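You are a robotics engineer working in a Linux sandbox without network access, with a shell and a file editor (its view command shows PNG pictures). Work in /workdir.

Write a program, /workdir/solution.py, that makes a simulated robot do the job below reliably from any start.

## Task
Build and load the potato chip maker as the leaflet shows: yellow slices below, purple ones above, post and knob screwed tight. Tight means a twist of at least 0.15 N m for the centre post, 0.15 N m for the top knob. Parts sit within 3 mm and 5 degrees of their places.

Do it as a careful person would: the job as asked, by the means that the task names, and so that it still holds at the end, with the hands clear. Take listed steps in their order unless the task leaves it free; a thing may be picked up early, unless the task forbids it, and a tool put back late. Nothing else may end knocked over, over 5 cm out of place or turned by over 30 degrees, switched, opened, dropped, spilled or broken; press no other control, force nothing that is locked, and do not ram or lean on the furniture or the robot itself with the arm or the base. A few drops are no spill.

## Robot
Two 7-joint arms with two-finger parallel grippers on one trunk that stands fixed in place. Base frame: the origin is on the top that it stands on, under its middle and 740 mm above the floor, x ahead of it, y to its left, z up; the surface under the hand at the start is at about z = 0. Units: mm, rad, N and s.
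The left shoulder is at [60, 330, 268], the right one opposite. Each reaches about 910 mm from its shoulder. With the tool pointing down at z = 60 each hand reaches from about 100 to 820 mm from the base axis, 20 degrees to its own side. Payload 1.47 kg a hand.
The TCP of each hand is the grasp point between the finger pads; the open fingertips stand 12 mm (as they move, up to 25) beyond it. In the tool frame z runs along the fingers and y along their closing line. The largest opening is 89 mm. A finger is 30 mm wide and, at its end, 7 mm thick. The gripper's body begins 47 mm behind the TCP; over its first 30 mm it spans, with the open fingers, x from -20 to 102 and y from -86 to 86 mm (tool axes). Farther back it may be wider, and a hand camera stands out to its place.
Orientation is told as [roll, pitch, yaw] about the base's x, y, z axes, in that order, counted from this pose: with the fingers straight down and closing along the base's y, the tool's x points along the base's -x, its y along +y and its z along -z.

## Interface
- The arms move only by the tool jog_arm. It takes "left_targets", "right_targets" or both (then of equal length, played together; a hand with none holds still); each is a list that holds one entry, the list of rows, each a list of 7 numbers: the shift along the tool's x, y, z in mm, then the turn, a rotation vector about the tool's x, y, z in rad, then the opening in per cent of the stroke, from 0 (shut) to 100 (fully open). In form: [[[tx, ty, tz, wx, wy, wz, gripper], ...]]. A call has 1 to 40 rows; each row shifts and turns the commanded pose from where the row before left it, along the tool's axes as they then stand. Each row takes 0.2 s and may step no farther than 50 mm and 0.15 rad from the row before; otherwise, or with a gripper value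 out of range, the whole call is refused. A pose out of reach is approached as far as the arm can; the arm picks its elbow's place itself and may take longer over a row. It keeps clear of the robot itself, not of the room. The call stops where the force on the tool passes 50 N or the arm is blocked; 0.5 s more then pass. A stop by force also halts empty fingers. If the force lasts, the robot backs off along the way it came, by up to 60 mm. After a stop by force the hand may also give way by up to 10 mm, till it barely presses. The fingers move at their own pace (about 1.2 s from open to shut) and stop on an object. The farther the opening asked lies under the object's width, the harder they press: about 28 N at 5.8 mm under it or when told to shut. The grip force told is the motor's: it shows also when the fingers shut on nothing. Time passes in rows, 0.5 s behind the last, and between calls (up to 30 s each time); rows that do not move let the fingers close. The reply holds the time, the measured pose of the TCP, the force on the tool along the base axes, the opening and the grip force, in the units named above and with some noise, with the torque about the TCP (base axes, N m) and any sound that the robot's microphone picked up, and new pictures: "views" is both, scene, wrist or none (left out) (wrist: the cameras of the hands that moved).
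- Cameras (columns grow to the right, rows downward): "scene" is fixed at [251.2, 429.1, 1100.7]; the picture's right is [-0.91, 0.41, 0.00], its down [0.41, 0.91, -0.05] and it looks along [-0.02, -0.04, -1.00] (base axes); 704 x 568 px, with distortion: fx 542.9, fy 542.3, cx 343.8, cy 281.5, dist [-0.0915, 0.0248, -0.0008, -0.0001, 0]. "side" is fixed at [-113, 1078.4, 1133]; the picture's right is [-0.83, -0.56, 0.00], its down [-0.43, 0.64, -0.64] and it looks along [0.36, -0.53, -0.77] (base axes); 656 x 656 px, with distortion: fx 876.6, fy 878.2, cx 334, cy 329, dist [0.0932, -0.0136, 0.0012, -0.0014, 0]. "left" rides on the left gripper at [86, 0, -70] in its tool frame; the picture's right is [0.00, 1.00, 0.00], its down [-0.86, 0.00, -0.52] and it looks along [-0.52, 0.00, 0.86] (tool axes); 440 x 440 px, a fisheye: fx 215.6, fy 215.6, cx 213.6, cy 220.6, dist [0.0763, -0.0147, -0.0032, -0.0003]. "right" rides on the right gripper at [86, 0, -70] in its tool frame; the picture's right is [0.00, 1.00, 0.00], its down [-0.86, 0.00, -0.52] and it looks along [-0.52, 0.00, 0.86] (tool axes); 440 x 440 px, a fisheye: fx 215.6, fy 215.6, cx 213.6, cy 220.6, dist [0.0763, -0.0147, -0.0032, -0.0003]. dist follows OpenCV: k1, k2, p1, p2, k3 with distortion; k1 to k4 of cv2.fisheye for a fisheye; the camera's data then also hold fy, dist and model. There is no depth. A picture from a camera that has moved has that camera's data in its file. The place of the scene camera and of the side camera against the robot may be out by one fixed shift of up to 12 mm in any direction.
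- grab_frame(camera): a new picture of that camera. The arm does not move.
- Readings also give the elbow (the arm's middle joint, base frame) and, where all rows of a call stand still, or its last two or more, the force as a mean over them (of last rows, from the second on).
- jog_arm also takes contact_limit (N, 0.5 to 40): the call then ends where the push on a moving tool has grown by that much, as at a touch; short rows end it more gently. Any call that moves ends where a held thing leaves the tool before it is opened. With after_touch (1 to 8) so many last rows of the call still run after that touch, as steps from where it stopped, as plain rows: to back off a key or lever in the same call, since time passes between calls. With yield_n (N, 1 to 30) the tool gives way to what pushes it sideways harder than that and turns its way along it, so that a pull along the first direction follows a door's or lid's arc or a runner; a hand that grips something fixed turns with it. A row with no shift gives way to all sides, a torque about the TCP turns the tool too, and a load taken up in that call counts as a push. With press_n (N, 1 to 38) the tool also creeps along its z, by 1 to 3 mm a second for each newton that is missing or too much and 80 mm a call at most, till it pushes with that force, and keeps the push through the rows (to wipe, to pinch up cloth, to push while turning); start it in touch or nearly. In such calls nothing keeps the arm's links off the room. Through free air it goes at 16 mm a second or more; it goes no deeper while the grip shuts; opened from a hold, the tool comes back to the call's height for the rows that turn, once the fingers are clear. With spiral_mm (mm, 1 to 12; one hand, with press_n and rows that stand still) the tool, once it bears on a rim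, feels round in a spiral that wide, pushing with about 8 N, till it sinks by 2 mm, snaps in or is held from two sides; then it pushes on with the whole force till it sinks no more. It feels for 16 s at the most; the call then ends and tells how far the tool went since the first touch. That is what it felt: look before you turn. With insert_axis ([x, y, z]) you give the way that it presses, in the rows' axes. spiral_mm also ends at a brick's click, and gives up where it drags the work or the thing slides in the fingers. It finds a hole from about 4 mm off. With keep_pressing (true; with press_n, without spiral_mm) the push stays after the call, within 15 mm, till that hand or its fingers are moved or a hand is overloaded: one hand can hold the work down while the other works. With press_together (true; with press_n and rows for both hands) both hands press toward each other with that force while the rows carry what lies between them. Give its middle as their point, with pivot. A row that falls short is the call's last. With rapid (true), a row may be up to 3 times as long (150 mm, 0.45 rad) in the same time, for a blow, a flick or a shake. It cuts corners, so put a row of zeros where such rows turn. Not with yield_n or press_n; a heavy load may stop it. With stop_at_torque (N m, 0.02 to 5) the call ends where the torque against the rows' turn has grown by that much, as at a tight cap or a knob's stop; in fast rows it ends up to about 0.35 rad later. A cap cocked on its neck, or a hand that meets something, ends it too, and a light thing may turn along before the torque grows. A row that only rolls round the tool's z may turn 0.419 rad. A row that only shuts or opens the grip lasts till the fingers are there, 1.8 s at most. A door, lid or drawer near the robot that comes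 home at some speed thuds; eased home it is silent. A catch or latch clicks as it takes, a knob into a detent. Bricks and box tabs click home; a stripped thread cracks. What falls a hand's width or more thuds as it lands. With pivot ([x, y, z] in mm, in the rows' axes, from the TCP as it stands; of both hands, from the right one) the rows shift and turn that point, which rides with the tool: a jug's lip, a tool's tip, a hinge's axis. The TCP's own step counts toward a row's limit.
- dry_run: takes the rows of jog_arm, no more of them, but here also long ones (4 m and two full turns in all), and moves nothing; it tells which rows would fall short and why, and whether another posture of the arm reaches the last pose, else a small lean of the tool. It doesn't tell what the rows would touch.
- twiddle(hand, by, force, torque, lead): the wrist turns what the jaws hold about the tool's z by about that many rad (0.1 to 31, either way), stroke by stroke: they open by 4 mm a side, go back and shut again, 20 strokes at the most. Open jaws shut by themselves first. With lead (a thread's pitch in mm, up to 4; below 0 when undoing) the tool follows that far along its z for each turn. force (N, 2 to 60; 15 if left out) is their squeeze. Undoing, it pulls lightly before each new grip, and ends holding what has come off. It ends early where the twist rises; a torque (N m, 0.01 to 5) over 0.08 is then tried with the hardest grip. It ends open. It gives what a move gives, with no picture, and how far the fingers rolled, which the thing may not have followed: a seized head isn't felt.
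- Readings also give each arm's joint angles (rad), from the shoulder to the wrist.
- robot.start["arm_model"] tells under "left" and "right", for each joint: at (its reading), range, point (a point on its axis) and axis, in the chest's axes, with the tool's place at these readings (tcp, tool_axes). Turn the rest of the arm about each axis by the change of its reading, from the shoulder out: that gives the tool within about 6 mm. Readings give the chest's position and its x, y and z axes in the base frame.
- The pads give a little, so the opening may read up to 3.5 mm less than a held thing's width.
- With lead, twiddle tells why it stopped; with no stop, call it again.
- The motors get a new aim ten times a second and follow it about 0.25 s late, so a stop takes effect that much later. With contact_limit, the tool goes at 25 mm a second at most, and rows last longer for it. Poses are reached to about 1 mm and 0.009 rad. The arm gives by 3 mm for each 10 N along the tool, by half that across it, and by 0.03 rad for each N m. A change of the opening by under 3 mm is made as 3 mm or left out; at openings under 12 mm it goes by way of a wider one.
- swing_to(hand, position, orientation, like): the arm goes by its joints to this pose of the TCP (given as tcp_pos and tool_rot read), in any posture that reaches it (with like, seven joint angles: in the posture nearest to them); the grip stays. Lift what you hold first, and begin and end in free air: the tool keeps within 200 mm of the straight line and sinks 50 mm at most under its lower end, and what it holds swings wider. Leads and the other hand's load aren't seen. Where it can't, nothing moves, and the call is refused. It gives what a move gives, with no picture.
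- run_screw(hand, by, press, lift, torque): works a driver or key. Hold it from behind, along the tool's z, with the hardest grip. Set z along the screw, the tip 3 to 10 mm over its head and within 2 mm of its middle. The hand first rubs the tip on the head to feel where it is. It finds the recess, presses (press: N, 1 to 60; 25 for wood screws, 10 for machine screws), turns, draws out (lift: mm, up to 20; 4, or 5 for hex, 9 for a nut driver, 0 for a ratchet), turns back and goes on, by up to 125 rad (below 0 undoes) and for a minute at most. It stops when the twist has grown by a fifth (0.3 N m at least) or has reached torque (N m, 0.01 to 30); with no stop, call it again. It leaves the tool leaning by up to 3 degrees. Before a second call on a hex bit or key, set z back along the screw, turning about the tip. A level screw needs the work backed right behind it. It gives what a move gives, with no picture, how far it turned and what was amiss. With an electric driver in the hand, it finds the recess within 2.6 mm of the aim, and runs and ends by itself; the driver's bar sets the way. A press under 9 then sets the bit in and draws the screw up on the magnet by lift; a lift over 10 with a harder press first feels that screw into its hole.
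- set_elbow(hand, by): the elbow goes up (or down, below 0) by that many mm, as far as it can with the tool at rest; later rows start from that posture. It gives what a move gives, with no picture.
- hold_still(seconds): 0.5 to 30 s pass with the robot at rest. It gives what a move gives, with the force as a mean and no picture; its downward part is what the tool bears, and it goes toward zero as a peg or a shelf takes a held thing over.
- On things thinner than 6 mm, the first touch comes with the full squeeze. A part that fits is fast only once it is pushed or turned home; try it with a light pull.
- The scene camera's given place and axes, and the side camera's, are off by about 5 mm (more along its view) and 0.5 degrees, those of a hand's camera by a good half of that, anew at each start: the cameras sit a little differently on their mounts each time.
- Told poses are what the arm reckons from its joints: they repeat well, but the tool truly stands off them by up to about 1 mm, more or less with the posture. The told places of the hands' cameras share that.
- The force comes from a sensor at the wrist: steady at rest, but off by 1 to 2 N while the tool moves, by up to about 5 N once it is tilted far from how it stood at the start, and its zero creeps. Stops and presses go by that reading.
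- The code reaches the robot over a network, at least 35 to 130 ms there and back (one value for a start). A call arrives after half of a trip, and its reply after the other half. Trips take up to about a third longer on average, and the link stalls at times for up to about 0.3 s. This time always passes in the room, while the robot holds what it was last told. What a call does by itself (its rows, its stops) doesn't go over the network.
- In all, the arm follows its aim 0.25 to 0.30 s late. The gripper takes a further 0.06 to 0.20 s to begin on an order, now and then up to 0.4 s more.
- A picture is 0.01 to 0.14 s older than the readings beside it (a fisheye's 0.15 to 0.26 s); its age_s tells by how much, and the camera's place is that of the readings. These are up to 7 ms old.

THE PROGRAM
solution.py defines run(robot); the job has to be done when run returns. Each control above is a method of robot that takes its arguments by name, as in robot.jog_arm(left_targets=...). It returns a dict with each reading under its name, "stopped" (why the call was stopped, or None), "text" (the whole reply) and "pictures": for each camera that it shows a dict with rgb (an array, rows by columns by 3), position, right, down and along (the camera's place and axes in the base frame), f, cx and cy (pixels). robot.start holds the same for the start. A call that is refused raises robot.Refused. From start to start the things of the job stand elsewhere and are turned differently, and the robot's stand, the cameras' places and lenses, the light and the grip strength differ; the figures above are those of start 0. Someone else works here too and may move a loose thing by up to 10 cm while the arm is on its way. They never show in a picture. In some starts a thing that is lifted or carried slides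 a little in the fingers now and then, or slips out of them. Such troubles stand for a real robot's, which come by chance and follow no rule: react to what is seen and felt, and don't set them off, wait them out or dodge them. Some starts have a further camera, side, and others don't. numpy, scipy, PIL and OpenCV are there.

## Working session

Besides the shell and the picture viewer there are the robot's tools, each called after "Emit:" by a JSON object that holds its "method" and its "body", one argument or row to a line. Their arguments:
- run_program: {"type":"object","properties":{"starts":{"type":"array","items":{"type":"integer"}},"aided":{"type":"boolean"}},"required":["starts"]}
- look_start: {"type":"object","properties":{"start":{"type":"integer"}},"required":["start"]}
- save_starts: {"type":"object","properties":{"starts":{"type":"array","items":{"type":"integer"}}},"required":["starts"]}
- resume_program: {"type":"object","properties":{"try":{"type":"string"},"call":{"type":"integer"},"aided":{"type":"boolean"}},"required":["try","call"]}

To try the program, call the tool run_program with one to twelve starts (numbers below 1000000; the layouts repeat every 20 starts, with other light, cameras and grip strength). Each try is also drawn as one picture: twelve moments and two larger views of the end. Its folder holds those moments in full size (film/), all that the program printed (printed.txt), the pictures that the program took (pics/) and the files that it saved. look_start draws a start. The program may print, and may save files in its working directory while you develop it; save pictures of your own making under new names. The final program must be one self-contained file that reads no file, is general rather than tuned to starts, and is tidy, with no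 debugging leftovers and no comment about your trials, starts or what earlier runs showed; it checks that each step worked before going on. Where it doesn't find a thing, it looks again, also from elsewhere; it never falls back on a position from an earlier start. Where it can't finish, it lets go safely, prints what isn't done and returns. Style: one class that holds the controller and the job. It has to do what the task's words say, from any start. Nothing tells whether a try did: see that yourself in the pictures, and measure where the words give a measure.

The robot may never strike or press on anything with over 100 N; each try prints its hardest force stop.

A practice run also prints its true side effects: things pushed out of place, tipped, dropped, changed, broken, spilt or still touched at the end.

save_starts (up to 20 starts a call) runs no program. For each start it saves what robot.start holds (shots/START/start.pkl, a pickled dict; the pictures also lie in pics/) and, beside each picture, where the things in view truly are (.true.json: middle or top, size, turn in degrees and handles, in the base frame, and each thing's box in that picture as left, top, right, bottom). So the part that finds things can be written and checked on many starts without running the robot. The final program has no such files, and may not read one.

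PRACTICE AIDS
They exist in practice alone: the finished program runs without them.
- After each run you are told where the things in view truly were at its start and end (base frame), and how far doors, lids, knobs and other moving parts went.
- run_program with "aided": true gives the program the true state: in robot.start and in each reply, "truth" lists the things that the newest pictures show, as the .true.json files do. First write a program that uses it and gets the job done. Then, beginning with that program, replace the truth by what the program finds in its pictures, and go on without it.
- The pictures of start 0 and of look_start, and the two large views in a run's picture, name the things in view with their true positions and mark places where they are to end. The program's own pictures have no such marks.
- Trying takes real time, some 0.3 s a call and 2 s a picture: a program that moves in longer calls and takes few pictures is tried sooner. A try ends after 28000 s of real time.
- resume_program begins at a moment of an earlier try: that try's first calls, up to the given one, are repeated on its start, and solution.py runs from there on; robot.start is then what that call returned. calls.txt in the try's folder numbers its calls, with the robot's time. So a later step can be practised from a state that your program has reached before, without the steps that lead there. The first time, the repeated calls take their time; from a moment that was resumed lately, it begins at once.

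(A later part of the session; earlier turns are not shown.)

```bash
cd /workdir && sed -n 620,1200p solution.py
```

```text
    if unit(apply(invert(foot), view.pose[0]))[2] > -0.2 or not in_sight(view, [foot[0]])[0]:
        return 0.0
    inner, outer = sample(view.tints["dark"], project(view, apply(foot, [circle(0, r, 12)[0] for r in (2, 9)])))
    return float(inner.mean() - np.median(outer)) - 0.03


def right_way_round(views, kind, pose):
    """A thing's pose, turned end for end if it is the knob and its bore shows at the other end."""
    if kind != "knob":
        return pose
    flipped = compose(pose, (KNOB_H * UP, turned([np.pi, 0, 0])))
    return max(pose, flipped, key=lambda foot: sum(bore_shown(view, foot) for view in views))


def find_rack(view, near, half):
    step, orders = 5.0, ((1, 0), (0, 1))
    points, pixels = level_map(view, at_height(near, RACK_H), half + 160, step)
    free = cv2.erode(sample(view.free, pixels).astype(np.float32), np.ones((5, 5)))
    top = cv2.GaussianBlur(sample(np.minimum(view.tints["blue"], 0.03), pixels), (0, 0), 1.0)
    slopes = [np.clip(cv2.Sobel(top, -1, *order), -0.3, 0.3) * free for order in orders]
    guesses = []
    for yaw in np.radians(np.arange(0, 180, 4.0)):
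        shape, corners = np.zeros((71, 71), np.float32), apply(upright([0, 0, 0], yaw), RACK_BODY[:4])[:, :2]
        cv2.fillConvexPoly(shape, np.round((corners / step + 35) * 8).astype(np.int32), 1, shift=3)
        score = sum(cv2.filter2D(slope, -1, cv2.Sobel(shape, -1, *order), borderType=cv2.BORDER_CONSTANT)
                    for slope, order in zip(slopes, orders))
        score[np.abs(points - near)[..., :2].max(2) > half] = 0
        guesses.append((float(score.max()), upright(at_height(peaks(score, points, 1, 1)[0], 0), yaw)))
    guesses.sort(key=lambda guess: -guess[0])
    fits = [fit([view], rack_outline, pose, [8, 8, 1, 0, 0, 0.06], (9, 5, 3, 2)) for _, pose in guesses[:3]]
    return best_first(fits, 0.5, 0.7)


def held_middle(view, tool, middle, colour):
    """Where the middle of a slice is that shows edge-on between the fingers, and may have slid down."""
    sights = middle - np.arange(-1.5, 12, 0.25)[:, None] * UP - view.pose[0]
    half = np.arcsin(SLICE_R / np.linalg.norm(sights, axis=1))
    score = 0
    for side, tint in ((1, colour), (-1, "dark")):
        rays = [Rotation.from_rotvec(np.outer(side * (half + out), tool[1][:, 1])).apply(sights)
                for out in (-0.006, 0.006)]
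        inside, outside = sample(view.tints[tint], project(view, view.pose[0] + np.array(rays)))
        score = score + inside - outside
    return view.pose[0] + sights[np.argmax(score)]


def slices_in(view, rack):
    """The colours of the slices that seem to stand in the rack, by their slots' numbers."""
    ground = project(view, apply(rack, line([0, -110, RACK_H], [0, 110, RACK_H], 23)[0]))[None]
    spots = np.array([[[x, y, z] for x in (-10, -5, 0, 5, 10) for z in (-2, 3, 8)] for y in (-2, -1, 0, 1, 2)])
    stock = {}
    for k, slot in enumerate(RACK_SLOTS):
        pixels = project(view, apply(compose(rack, slot), spots))
        more = {tint: np.median(sample(view.tints[tint], pixels), 1).max() - np.median(sample(view.tints[tint], ground))
                for tint in COLOURS}
        if max(more.values()) > 0.03 and sample(view.free, pixels).mean() > 0.5:
            stock[k] = max(more, key=more.get)
    return stock


def slice_lean(view, slot, colour):
    """How far the slice in a ring's slot leans, seen edge-on; None if there is none."""
    leans = np.radians(np.arange(-11, 11.1, 0.5))
    arc = np.radians(np.arange(-35, 16, 5))
    crest = SLICE_R * np.stack([np.sin(arc), 0 * arc, np.cos(arc)], 1)
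    points = crest + np.multiply.outer(np.outer(leans, crest[:, 2] + 19), [0, 1, 0])
    at = {y: sample(view.tints[colour], project(view, apply(slot, points + [0, y, 0]))) for y in (0, -4, 4, -9, 9)}
    score = np.median(at[0] - np.maximum.reduce([np.minimum(at[-4], at[4]), at[-9], at[9]]), 1)
    strong = leans[score > 0.6 * score.max()]
    return float(strong.min() + strong.max()) / 2 if score.max() > 0.035 else None


def covered_lean(view, slot):
    """How far a yellow slice stands aside in its slot and how far it leans, seen edge-on from beside the ring."""
    arc = np.radians(np.arange(-15, 81, 5))
    rim = SLICE_R * np.stack([np.cos(arc), 0 * arc, np.sin(arc)], 1)
    stances = np.array(list(itertools.product(np.arange(-7, 7.1, 0.25), np.radians(np.arange(-14, 14.1, 0.5)))))
    points = rim + np.multiply.outer(stances @ [np.ones(len(rim)), rim[:, 2] - 6], [0, 1, 0])
    at = {y: sample(view.tints["yellow"], project(view, apply(slot, points + [0, y, 0]))) for y in (0, -3.5, 3.5)}
    score = (at[0] - np.maximum(at[-3.5], at[3.5])).mean(1)
    return stances[score > 0.8 * score.max()].mean(0) if score.max() > 0.03 else np.zeros(2)


# ---------------------------------------------------------------- the job

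RING_Z = (DISH_FLOOR, DISH_FLOOR + HUB_H + POST_H)
SEAT_Z = {"post": RING_Z[0] + HUB_H, "knob": RING_Z[1] + HUB_H}
PITCH = {"post": 3.0, "knob": 1.25}
THREAD = {"post": 9.0, "knob": 7.5}
TIGHT, SEATED, FIRM = 0.15, 0.22, 0.28  # twists: the least to last, the peak that tells the seat, and the aim
KNOB_AIM = 0.6    # how far the knob is aimed beyond the upper ring's middle, as the camera sees it
KNOB_DRAG = 0.08  # how far the knob takes the upper ring along as it is tightened
FLOP = 2.6        # how far a slice that has tipped is seen beside the middle of its slot

TRAVEL_Z = 200.0
MEETING = np.array([380.0, 180.0, 310.0])
HOME = {"left": (np.array([270.0, 330.0, 250.0]), tool_axes(-np.pi / 2)),
        "right": (np.array([440.0, -330.0, 270.0]), tool_axes(np.pi / 2))}
TUCKED = {hand: (np.array([270.0, SHOULDER[hand][1], 280.0]), HOME[hand][1]) for hand in HANDS}
LOOKOUTS = np.arange(-480.0, 481, 160)  # along the worktop, from the dish
ALL_ROUND = np.arange(12) * SIXTH / 2
NUDGES = [np.zeros(3), *(1.3 * heading(np.array([0, 3, 1, 4, 2, 5]) * SIXTH)), *(2.5 * heading(ALL_ROUND[1::2]))]

# How things are held from above. The fingertips go beyond the height "at" of the thing,
# where there is room for that; leans (degrees) are tried where an upright tool cannot reach.
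Grip = namedtuple("Grip", "width opening at beyond room hover turns leans")
LEANS = (0, -7, 7, -14, 14, -20, 20)
SLICE_GRIP = Grip(SLICE_T, 18.0, 0.0, -4.0, 7.0, 45.0, (0, np.pi), (0, -10, 10, -20, 20, 30, 40))
GRIPS = {"ring": Grip(2 * HUB_R, 34.5, 13.0, 5.0, 7.5, 50.0, ALL_ROUND[1::2], LEANS),
         "post": Grip(2 * POST_R, 46.0, 45.0, 12.0, 12.0, 80.0, ALL_ROUND, LEANS),
         "knob": Grip(2 * KNOB_R, 44.0, 15.0, 11.0, 11.0, 50.0, ALL_ROUND, LEANS),
         "yellow": SLICE_GRIP, "purple": SLICE_GRIP}
# Under the upper ring a slice is pinched by its outer edge, with the camera on the outside.
SIDE_GRASP = backed((np.array([30.0, 0.0, -2.0]), tool_axes(np.pi, -0.27)), tip_length(SLICE_T))


def grasps(kind, pose, leans=None):
    """The tool poses in which the fingers hold a thing by its top."""
    grip, found = GRIPS[kind], []
    for lean in np.radians(leans or grip.leans):
        beyond = min(grip.beyond, (grip.room - FINGER_HALF * abs(np.sin(lean))) / np.cos(lean))
        for turn in grip.turns:
            axes = tool_axes(turn, lean)
            found.append(compose(pose, (grip.at * UP + (beyond - tip_length(grip.width)) * axes[:, 2], axes)))
    return found


def fallen_grasps(kind, pose):
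    """Ways to pick up a fallen thing: its pose with z to its free side, the tool's pose, the width gripped."""
    def posed(across, free):
        return pose[0], np.array([across, np.cross(free, across), free]).T

    found, leans = [], (0, -0.25, 0.25)
    if kind not in COLOURS:
        width, top = GRIPS[kind].width, pose[1][:, 2]
        if top[2] < -0.8:
            thing, tools = pose, [(pose[0], tool_axes(yaw, lean)) for yaw in ALL_ROUND for lean in leans]
        else:
            across, ends = unit(np.cross(UP, top)), {"post": (12, POST_H - 2), "knob": (-5, KNOB_H + 5)}[kind]
            thing = posed(np.cross(across, top), top)
            tools = [(apply(pose, end * UP), closing_along(side * turned(roll * top) @ across, lean))
                     for end, side, roll, lean in itertools.product(ends, (1, -1), leans, leans)]
        return [(thing, backed(tool, tip_length(width) - 4), width) for tool in tools]
    normal = pose[1][:, 1]
    if abs(normal[2]) < 0.6:
        level = unit(np.cross(normal, UP))
        thing = posed(level, np.cross(level, normal))
        found += [(thing, tool, SLICE_T) for tool in grasps(kind, thing)]
    elif abs(normal[2]) > 0.94:  # it lies flat, where only level fingertips catch its rim
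        normal, leans = UP, (0,)
    for yaw in bearing(normal) + np.arange(24) * SIXTH / 4:
        across = unit(np.cross(normal, np.cross(heading(yaw), normal)) + 1e-6 * UP)
        for axes in (closing_along(across, lean) for lean in leans if abs(across[2]) < 0.2):
            free = np.cross(across, normal)
            thing = posed(across, free * np.copysign(1, free @ axes @ [-0.2, 0, 1]))
            tools = [compose((pose[0], axes), upright([x, 0, -tip_length(2 * SLICE_R)])) for x in (0, -5, 5, -9, 9)]
            found += [(thing, tool, 2 * SLICE_R) for tool in tools]
    return found


def blocks_top(kind, hold):
    """Whether fingers or camera leave the other hand no room at the top of a part with this pose on the tool."""
    sideways = kind in THREAD and hold[1][2, 2] > -0.6
    return sideways and apply(invert(hold), [PADS, CAMERA])[:, 2].max() > 22


def in_the_way(tool, opening, points):
    """How many of some points the gripper would meet on its way to a pose."""
    x, y, z = apply(invert(tool), points).T
    behind, aside = tip_length(opening) - z, np.abs(y) - opening / 2
    thickness = np.interp(behind, [12, 14, 34, 60], [8, 16, 20, 62])
    fingers = (np.abs(x) < FINGER_HALF + 1) & (behind > 0) & (aside > -3) & (aside < thickness)
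    return np.count_nonzero(fingers | (z < -45) & (np.abs(x - 41) < 66) & (np.abs(y) < 90))


class ChipMaker:
    """The controller of both arms, and the job. A step that does not work raises RuntimeError."""

    def __init__(self, robot):
        self.robot = robot
        self.state = robot.start
        self.opening = {hand: STROKE for hand in HANDS}
        self.mount = {}                 # each hand camera's pose on its tool
        self.barred = {hand: [] for hand in HANDS}  # the postures that a swing did not get to
        self.parked = set()
        self.held = None
        self.known = {}                 # the poses of the things that were seen
        self.lost = {}                  # where things went missing
        self.sought = []                # where a hand has gone for a part without seeing it close up
        self.clearings = []             # the free places, where parts have been taken away
        self.spent = []                 # the grasps that have not got hold of a fallen thing
        self.stock = {}                 # the colours in the rack's slots
        self.rings = []                 # how the rings on the dish are turned
        self.filled = [set(), set()]    # the filled slots of the lower and the upper ring
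        self.unchecked = set(range(6))  # the lower ring's slots that have not been looked at since it was covered
        self.gaps = {}                  # how far the post and the knob have still to go on their threads
        self.failures = Counter()       # those of the present step, by the number of slices in place

    @property
    def tries(self):
        """How often the present step has failed at the point where it now is."""
        return self.failures[sum(map(len, self.filled))]

    # ------------------------------------------------------------ moving

    def tool(self, hand):
        turn = Rotation.from_euler("xyz", self.state[hand + "_tool_rot"]).as_matrix()
        return np.array(self.state[hand + "_tcp_pos"], float), turn @ DOWN

    def width(self, hand):
        return float(self.state[hand + "_width"])

    def twist(self, hand):
        return float(self.state[hand + "_moment"][2])

    def jog(self, hand, steps, views="none", **options):
        """Plays rows of six numbers; tells why they were stopped, if they were."""
        rows = [[*map(float, step), min(100.0, 100 * float(self.opening[hand]) / STROKE)] for step in steps]
        for first in range(0, len(rows), 40):
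            self.state = self.robot.jog_arm(**{hand + "_targets": [rows[first:first + 40]]}, views=views, **options)
            if self.state["stopped"]:
                break
        self.check_hold()
        return self.state["stopped"]

    def steps(self, hand, pose, stride):
        """The rows that lead straight to a pose."""
        position, axes = self.tool(hand)
        shift, turn = pose[0] - position, turn_between(axes, pose[1])
        count = int(max(np.linalg.norm(shift) / stride, np.linalg.norm(turn) / 0.145)) + 1
        return [[*shift @ axes @ turned(turn * k / count) / count, *turn / count] for k in range(count)]

    def move(self, hand, pose, stride=45.0):
        """Moves straight through free air."""
        if stopped := self.jog(hand, self.steps(hand, pose, stride)):
            raise RuntimeError(stopped)
        if np.linalg.norm(self.tool(hand)[0] - pose[0]) > 12:
            raise RuntimeError(f"the {hand} arm fell short")

    def settle(self, hand, pose):
        """Goes to a pose, and again while the pads stand off it, above all sideways."""
        for _ in range(4):
            here = self.tool(hand)
            miss = (apply(here, PADS) - apply(pose, PADS)) @ pose[1] / [0.5, 0.4, 1.0]
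            if np.linalg.norm(miss) < 1 and np.linalg.norm(turn_between(here[1], pose[1])) < 0.012:
                return
            self.move(hand, pose, 20.0)

    def feel(self, hand, pose, force, stride=4.0):
        """Goes gently to a pose; tells how far above it the tool came to rest."""
        self.jog(hand, self.steps(hand, pose, stride), contact_limit=force)
        return float(self.tool(hand)[0][2] - pose[0][2])

    def lower(self, hand, pose, force, stride):
        """Like feel, but goes on straight down as long as a touch proves to be a mere graze."""
        left = self.feel(hand, pose, force, stride)
        sunk = np.inf
        while left > 2 and sunk > 1:
            sunk = left - self.feel(hand, (at_height(self.tool(hand)[0], pose[0][2]), pose[1]), force, 1.0)
            left -= sunk
        return left

    def rise(self, hand, by):
        self.move(hand, raised(self.tool(hand), by), 15.0)

    def set_fingers(self, hand, opening):
        self.opening[hand] = opening
        self.jog(hand, np.zeros((2, 6)))

    def postures(self, hand, poses):
        return joint_angles(self.robot.start["arm_model"][hand], np.array(self.state["chest position"], float), poses)

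    def swing(self, hand, goal):
        """Goes by the joints, so that the arm arrives with its elbow up."""
        start, pose = self.tool(hand), righted(goal)
        if righted(start) is not start:
< truncated lines 277-295 >
... lowers."""
        start = self.tool(hand)
        if flat(goal[0] - start[0]) > 15 or np.linalg.norm(turn_between(start[1], goal[1])) > 0.2:
            if start[0][2] < TRAVEL_Z - 5:
                self.move(hand, (at_height(start[0], TRAVEL_Z), start[1]))
            self.swing(hand, (at_height(goal[0], max(goal[0][2], TRAVEL_Z)), goal[1]))
        if np.linalg.norm(goal[0] - self.tool(hand)[0]) > 3:
            self.move(hand, goal)

    def park(self, hand):
        """Draws an arm back from under the shelf, and lifts it out of the other one's way."""
        if hand not in self.parked:
            self.travel(hand, HOME[hand])
            self.swing(hand, TUCKED[hand])
            self.parked.add(hand)
            self.swing(hand, raised(TUCKED[hand], 250))

    def unpark(self, hand):
        if hand in self.parked:
            self.swing(hand, TUCKED[hand])
            self.swing(hand, HOME[hand])
            self.parked.discard(hand)

    def go(self, hand, goal):
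        """Takes a hand to a pose, with the other arm out of the way."""
        self.park(OTHER[hand])
        self.unpark(hand)
        self.travel(hand, goal)

    def elbow_room(self, hand, postures):
        """How far the elbow stays from the wall, which is beside the right shoulder if the work is far to the left."""
        if hand == "left":
            return np.full(len(postures), np.inf)
        wall = 150 + (max(240 - self.known["dish"][0][1], 0) if "dish" in self.known else 0)
        turn, behind = postures[:, 0], -298 * np.sin(postures[:, 1] + 0.18)
        return wall - 45 - 85 * np.cos(turn) - behind * np.sin(turn)

    def strain(self, hand, poses):
        """How awkward each tool pose is for an arm; infinite where it is out of reach or has no room."""
        def clearance(points, arm):
            return np.array([min(map(flat, apply(pose, points) - SHOULDER[arm])) for pose in poses])

        above = [(at_height(position, max(position[2], TRAVEL_Z)), axes) for position, axes in poses]
        low, high = np.split(self.postures(hand, [*poses, *above]), 2)
        lean = np.array([slant(-axes[:, 2]) for _, axes in poses])
        own, other, room = clearance(PALM, hand), clearance([PADS, CAMERA], OTHER[hand]), self.elbow_room(hand, high)
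        excess = [5 * (low[:, 3] - 3.0), 2 * (1.3 - high[:, 3]), (85 - own) / 5, (280 - other) / 50, (30 - room) / 10]
        excess += [12 * (np.abs(high - posture).max(1) < 0.3) for posture in self.barred[hand]]
        limits = [other > 150, room > 10, low[:, 3] < 3.11, high[:, 3] > 0.8, low[:, 5] > 0.2, np.abs(low[:, 6]) < 2.85]
        return np.where(np.all(limits, 0), 6 * lean + 0.2 * low[:, 6] ** 2 + np.maximum(excess, 0).sum(0), np.inf)

    def easiest(self, poses, hands=HANDS, extra=lambda hand: 0):
        """The hand, and the number of the tool pose, with the least strain and extra cost."""
        costs = np.array([self.strain(hand, poses) + extra(hand) if poses else np.inf for hand in hands])
        if not np.isfinite(costs.min()):
            raise RuntimeError("the place is out of reach")
        which, index = np.unravel_index(np.argmin(costs), costs.shape)
        return hands[which], index

    # ------------------------------------------------------------ seeing

    def picture(self, hand):
        self.jog(hand, np.zeros((1, 6)), views="wrist")
        return self.state["pictures"][hand]

    def calibrate(self, hand):
        """Finds from the open fingers where the camera sits on the hand."""
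        if self.tries:
            self.travel(hand, (HOME[hand][0], tool_axes(np.pi / 2 - self.tries * np.pi / 5)))
        picture = self.picture(hand)
        told = told_pose(picture)
        fingers = fit_fingers(make_view(picture, told), self.tool(hand))
        if fingers.match < max(0.85 - 0.1 * self.tries, 0.3):
            raise RuntimeError(f"the {hand} camera does not show its fingers well")
        self.mount[hand] = compose(invert(fingers.pose), told)

    def look(self, hand):
        picture, tool = self.picture(hand), self.tool(hand)
        view = make_view(picture, compose(tool, self.mount[hand]))
        hide_hand(view, tool, self.width(hand))
        return view

    def overlook(self, point, ahead, hands=HANDS):
        """A view from a point, or from so far ahead of it; at 75 the camera is straight above it."""
        poses = [(point + ahead * heading(yaw), tool_axes(yaw)) for yaw in ALL_ROUND + 0.2 * self.tries]
        hand, index = self.easiest(poses, hands, lambda one: 0.7 * (one in self.parked))
        self.opening[hand] = STROKE
        self.go(hand, poses[index])
        return self.look(hand)

    def outline(self, kind):
        if kind == "rack":
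            return partial(rack_outline, stock=self.stock)
        if kind == "dish":
            return partial(dish_outline, covers=RING_Z[1:len(self.rings)])
        return ring_outline if kind == "ring" else solid_outline(kind)

    def detect(self, view, kind, near, half):
        """The things of a kind that stand on their own in a square round a point."""
        if kind == "dish":
            return find_dish(view, self.outline(kind), near, half)
        if kind == "rack":
            return find_rack(view, near, half)
        near = at_height(near, 3.0)
        fits = find_rings([view], near, half) if kind == "ring" else find_standing(view, kind, near, half)
        if kind == "knob" and "post" in self.known:
            fits = [one for one in fits if flat(one.pose[0] - self.known["post"][0]) > POST_H]
        return [one for one in fits if "dish" in self.known and flat(one.pose[0] - self.known["dish"][0]) > DISH_R]

    def doubtful(self, pose):
        """Whether a thing seems to stand on the robot's own stand, or where it was sought twice in vain."""
        return pose[0][0] < SHOULDER["left"][0] or sum(flat(pose[0] - place) < 30 for place in self.sought) > 1

    def search(self, kind):
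        """Looks over the worktop, from one place after another, until the thing is seen."""
        middle = 140 if kind == "dish" else self.place("dish")[0][1]
        first = middle + {"dish": 0, "rack": 300}.get(kind, -450)
        for y in sorted(middle + LOOKOUTS + 15 * self.tries, key=lambda y: abs(y - first)):
            lookouts = [(np.array([340.0, y, 240.0]), tool_axes(yaw)) for yaw in (np.pi, np.pi / 2, -np.pi / 2)]
            try:
                hand, index = self.easiest(lookouts, (self.held.hand,) if self.held else HANDS,
                                           lambda one: np.array([0, 3, 3]) + (one in self.parked))
            except RuntimeError:
                continue
            if not self.held:
                self.opening[hand] = STROKE
            self.go(hand, lookouts[index])
            view = self.look(hand)
            for other in ("dish", "rack", "ring", "post", "knob"):
                fits = [] if other in self.known else self.detect(view, other, np.array([330.0, y, 0]), 340)
                if fits := [one for one in fits if not self.doubtful(one.pose)]:
                    self.known[other] = fits[0].pose
            if kind in self.known:
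                return
        self.sought.clear()
        self.lost[kind] = np.array([330.0, first, 0])
        raise RuntimeError(f"the {kind} is nowhere to be seen")

    def place(self, kind):
            self.search(kind)
        return self.known[kind]

    def confirm(self, views, kind):
        """Refines a thing's pose; tells whether it still stands where it was thought to."""
        before = self.known.pop(kind)
        if kind in ("dish", "rack"):
            before = at_height(before[0], 0), before[1]
        spread = {"dish": [0.3, 0, 0, 0], "rack": [0.7, 0, 0, 0.03], "ring": [2, 0.004, 0.004, 0.04]}
        seen = fit(views, self.outline(kind), before, [4, 4, *spread.get(kind, [2, 0, 0, 0])], (8, 5, 3, 2))
        if seen.seen < 0.2 or seen.match < (0.5 if kind == "rack" else 0.6):
            fits = self.detect(views[-1], kind, before[0], 130)
            if not fits:
                raise RuntimeError(f"the {kind} is not where it was")
            seen = min(fits, key=lambda one: flat(one.pose[0] - before[0]))
            if kind == "rack" and seen.pose[1][:, 0] @ before[1][:, 0] < 0:
                seen.pose = spun(seen.pose, np.pi)
        self.known[kind] = seen.pose
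        self.sought.clear()
        return flat(seen.pose[0] - before[0]) < 8 and np.linalg.norm(turn_between(before[1], seen.pose[1])) < 0.1

    def on_axis(self, height, yaw=0.0):
        """An upright pose on the dish's axis."""
        return upright(at_height(self.place("dish")[0], height), yaw)

    def slot(self, tier, k):
        return compose(self.on_axis(RING_Z[tier], self.rings[tier]), RING_SLOTS[k])

    def skew(self):
        """How far the upper ring's slots are turned from those of the lower ring."""
        return wrap(self.rings[1] - self.rings[0], SIXTH)

    def see_ring(self, view):
        """Refines where the dish is, and how the uppermost ring on it is turned."""
        tier = len(self.rings) - 1
        seen = fit_ring(view, self.on_axis(RING_Z[tier], self.rings[tier]), [3, 3, 0.3, 0.002, 0.002, 0.05],
                        hub=tier >= len(self.gaps), filled=self.filled[tier], colour=COLOURS[tier])
        if seen.match < 0.4:
            del self.known["dish"]
            raise RuntimeError("the ring is not where it was put")
        self.known["dish"] = upright(at_height(seen.pose[0], 0))
        self.rings[tier] = bearing(seen.pose[1][:, 0])

    def survey_ring(self, tier):
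        """Sees which slots of a ring are filled; gives those whose slices lean."""
        view = self.overlook(self.on_axis(RING_Z[tier] + 135)[0], 75)
        self.see_ring(view)
        leans = {k: slice_lean(view, self.slot(tier, k), COLOURS[tier]) for k in range(6)}
        self.filled[tier] = {k for k, lean in leans.items() if lean is not None}
        return [k for k in self.filled[tier] if abs(leans[k]) > 0.05]

    def survey_rack(self):
        """Sees which slice stands in which slot of the rack."""
        self.stock = {}
        for _ in range(2):
            view = self.overlook(at_height(self.place("rack")[0], TRAVEL_Z), -20, ("left",))
            if self.confirm([view], "rack"):
                break
        self.stock = slices_in(view, self.known["rack"])

    # ------------------------------------------------------------ holding

    def holds(self, hand, width):
        """Whether the fingers rest on something that wide; the force of a light pinch tells too little."""
        pressing = self.opening[hand] > 0 or self.state[hand + "_gripper_force"] > 3
        return pressing and max(width - 5.5, 0.8) < self.width(hand) < width + 2

    def check_hold(self, seen=True):
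        held = self.held
        if held and not (seen and self.holds(held.hand, held.width)):
            self.held, self.lost[held.kind] = None, self.tool(held.hand)[0]
            raise RuntimeError(f"the {name_of(held.kind)} slipped out of the fingers")

    def take_hold(self, hand, kind, pose, width):
        """Checks that the closed fingers have a thing, and notes how it sits in them."""
        if not self.holds(hand, width):
            raise RuntimeError(f"the fingers missed the {name_of(kind)}")
        self.lost.pop(kind, None)
        position, axes = compose(invert(self.tool(hand)), pose)
        self.held = SimpleNamespace(hand=hand, kind=kind, width=width, pose=(position * [1, 0, 1], axes),
                                    origin=self.held.origin if self.held else pose)

    def grab(self, hand, kind, pose, grasp):
        """From above a thing: goes down round it, grips it and lifts it."""
        self.settle(hand, raised(grasp, 30))
        if self.feel(hand, grasp, 5) > 2.5:
            raise RuntimeError(f"the fingers met something on their way round the {name_of(kind)}")
        self.set_fingers(hand, 0.0)
        self.take_hold(hand, kind, pose, GRIPS[kind].width)
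        self.rise(hand, 35)

    def let_go(self):
        held, self.held = self.held, None
        self.set_fingers(held.hand, max(GRIPS[held.kind].opening, held.width + 4))
        self.rise(held.hand, GRIPS[held.kind].hover + 5)

    def carrying(self, pose):
        """The tool pose that brings the held thing to a pose."""
        return compose(pose, invert(self.held.pose))

    def inspect_hold(self, view):
        """Sees whether the held part has shifted in the fingers, then masks it in the view."""
        held, tool = self.held, self.tool(self.held.hand)
        before = compose(tool, held.pose)
        if held.kind == "ring":
            seen, bodies = fit_ring(view, before, [2, 2, 3, 0.03, 0.03, 0.05]), [cylinder(RING_R + 2, 0, SLOT_H)]
        else:
            pads = compose(tool, upright(PADS))
            inner = compose(invert(pads), before)
            outline, bodies = placed(solid_outline(held.kind), inner), SOLIDS[held.kind][1]
            play = 0.0 if held.kind in COLOURS else 2.0  # a slice's rim is held by the very fingertips
            seen = fit([view], outline, pads, [2, 0.2, play, 0.01, 0.05, 0], (8, 5, 3, 2))
            seen.pose = compose(seen.pose, inner)
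        gripped = GRIPS[held.kind].at * UP
        shift, turn = apply(seen.pose, gripped) - apply(before, gripped), turn_between(before[1], seen.pose[1])
        self.check_hold(seen.match > 0.3 or self.opening[held.hand] == 0)
        if seen.match > 0.55:
            shifted = np.linalg.norm(shift) > 2.5 or flat(turn) > 0.06
            held.pose = compose(invert(tool), seen.pose) if shifted else spun(held.pose, turn[2])
        for body in bodies:
            paint(view, view.free, apply(compose(tool, held.pose), body), 0)

    def take(self, kind, goal):
        """Picks up a standing part in a way that can bring it to a goal."""
        def arrival(hand):
            costs = self.strain(hand, grasps(kind, goal)).reshape(len(grip.leans), -1)
            return np.repeat(costs.min(1), len(grip.turns))

        if self.sought and self.doubtful(self.place(kind)):
            del self.known[kind]
        grip, pose = GRIPS[kind], self.place(kind)
        self.sought.append(pose[0])
        hand, index = self.easiest(grasps(kind, pose), extra=arrival)
        self.opening[hand] = grip.opening
        views = []
        if kind != "ring":
            asides = [raised(grasps(kind, spun(pose, turn))[index], 110) for turn in (-1.5, 1.5, -0.7, 0.7, 0)]
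            self.go(hand, asides[self.easiest(asides, (hand,), lambda _: [0, 0, 3, 3, 9])[1]])
            views.append(self.look(hand))
        self.go(hand, raised(grasps(kind, pose)[index], grip.hover))
        if not self.confirm(views + [self.look(hand)], kind):
            raise RuntimeError(f"the {kind} was moved")
        pose = self.known.pop(kind)
        self.grab(hand, kind, pose, grasps(kind, pose)[index])
        self.clearings.append(pose[0])

    def take_slice(self, colour):
```

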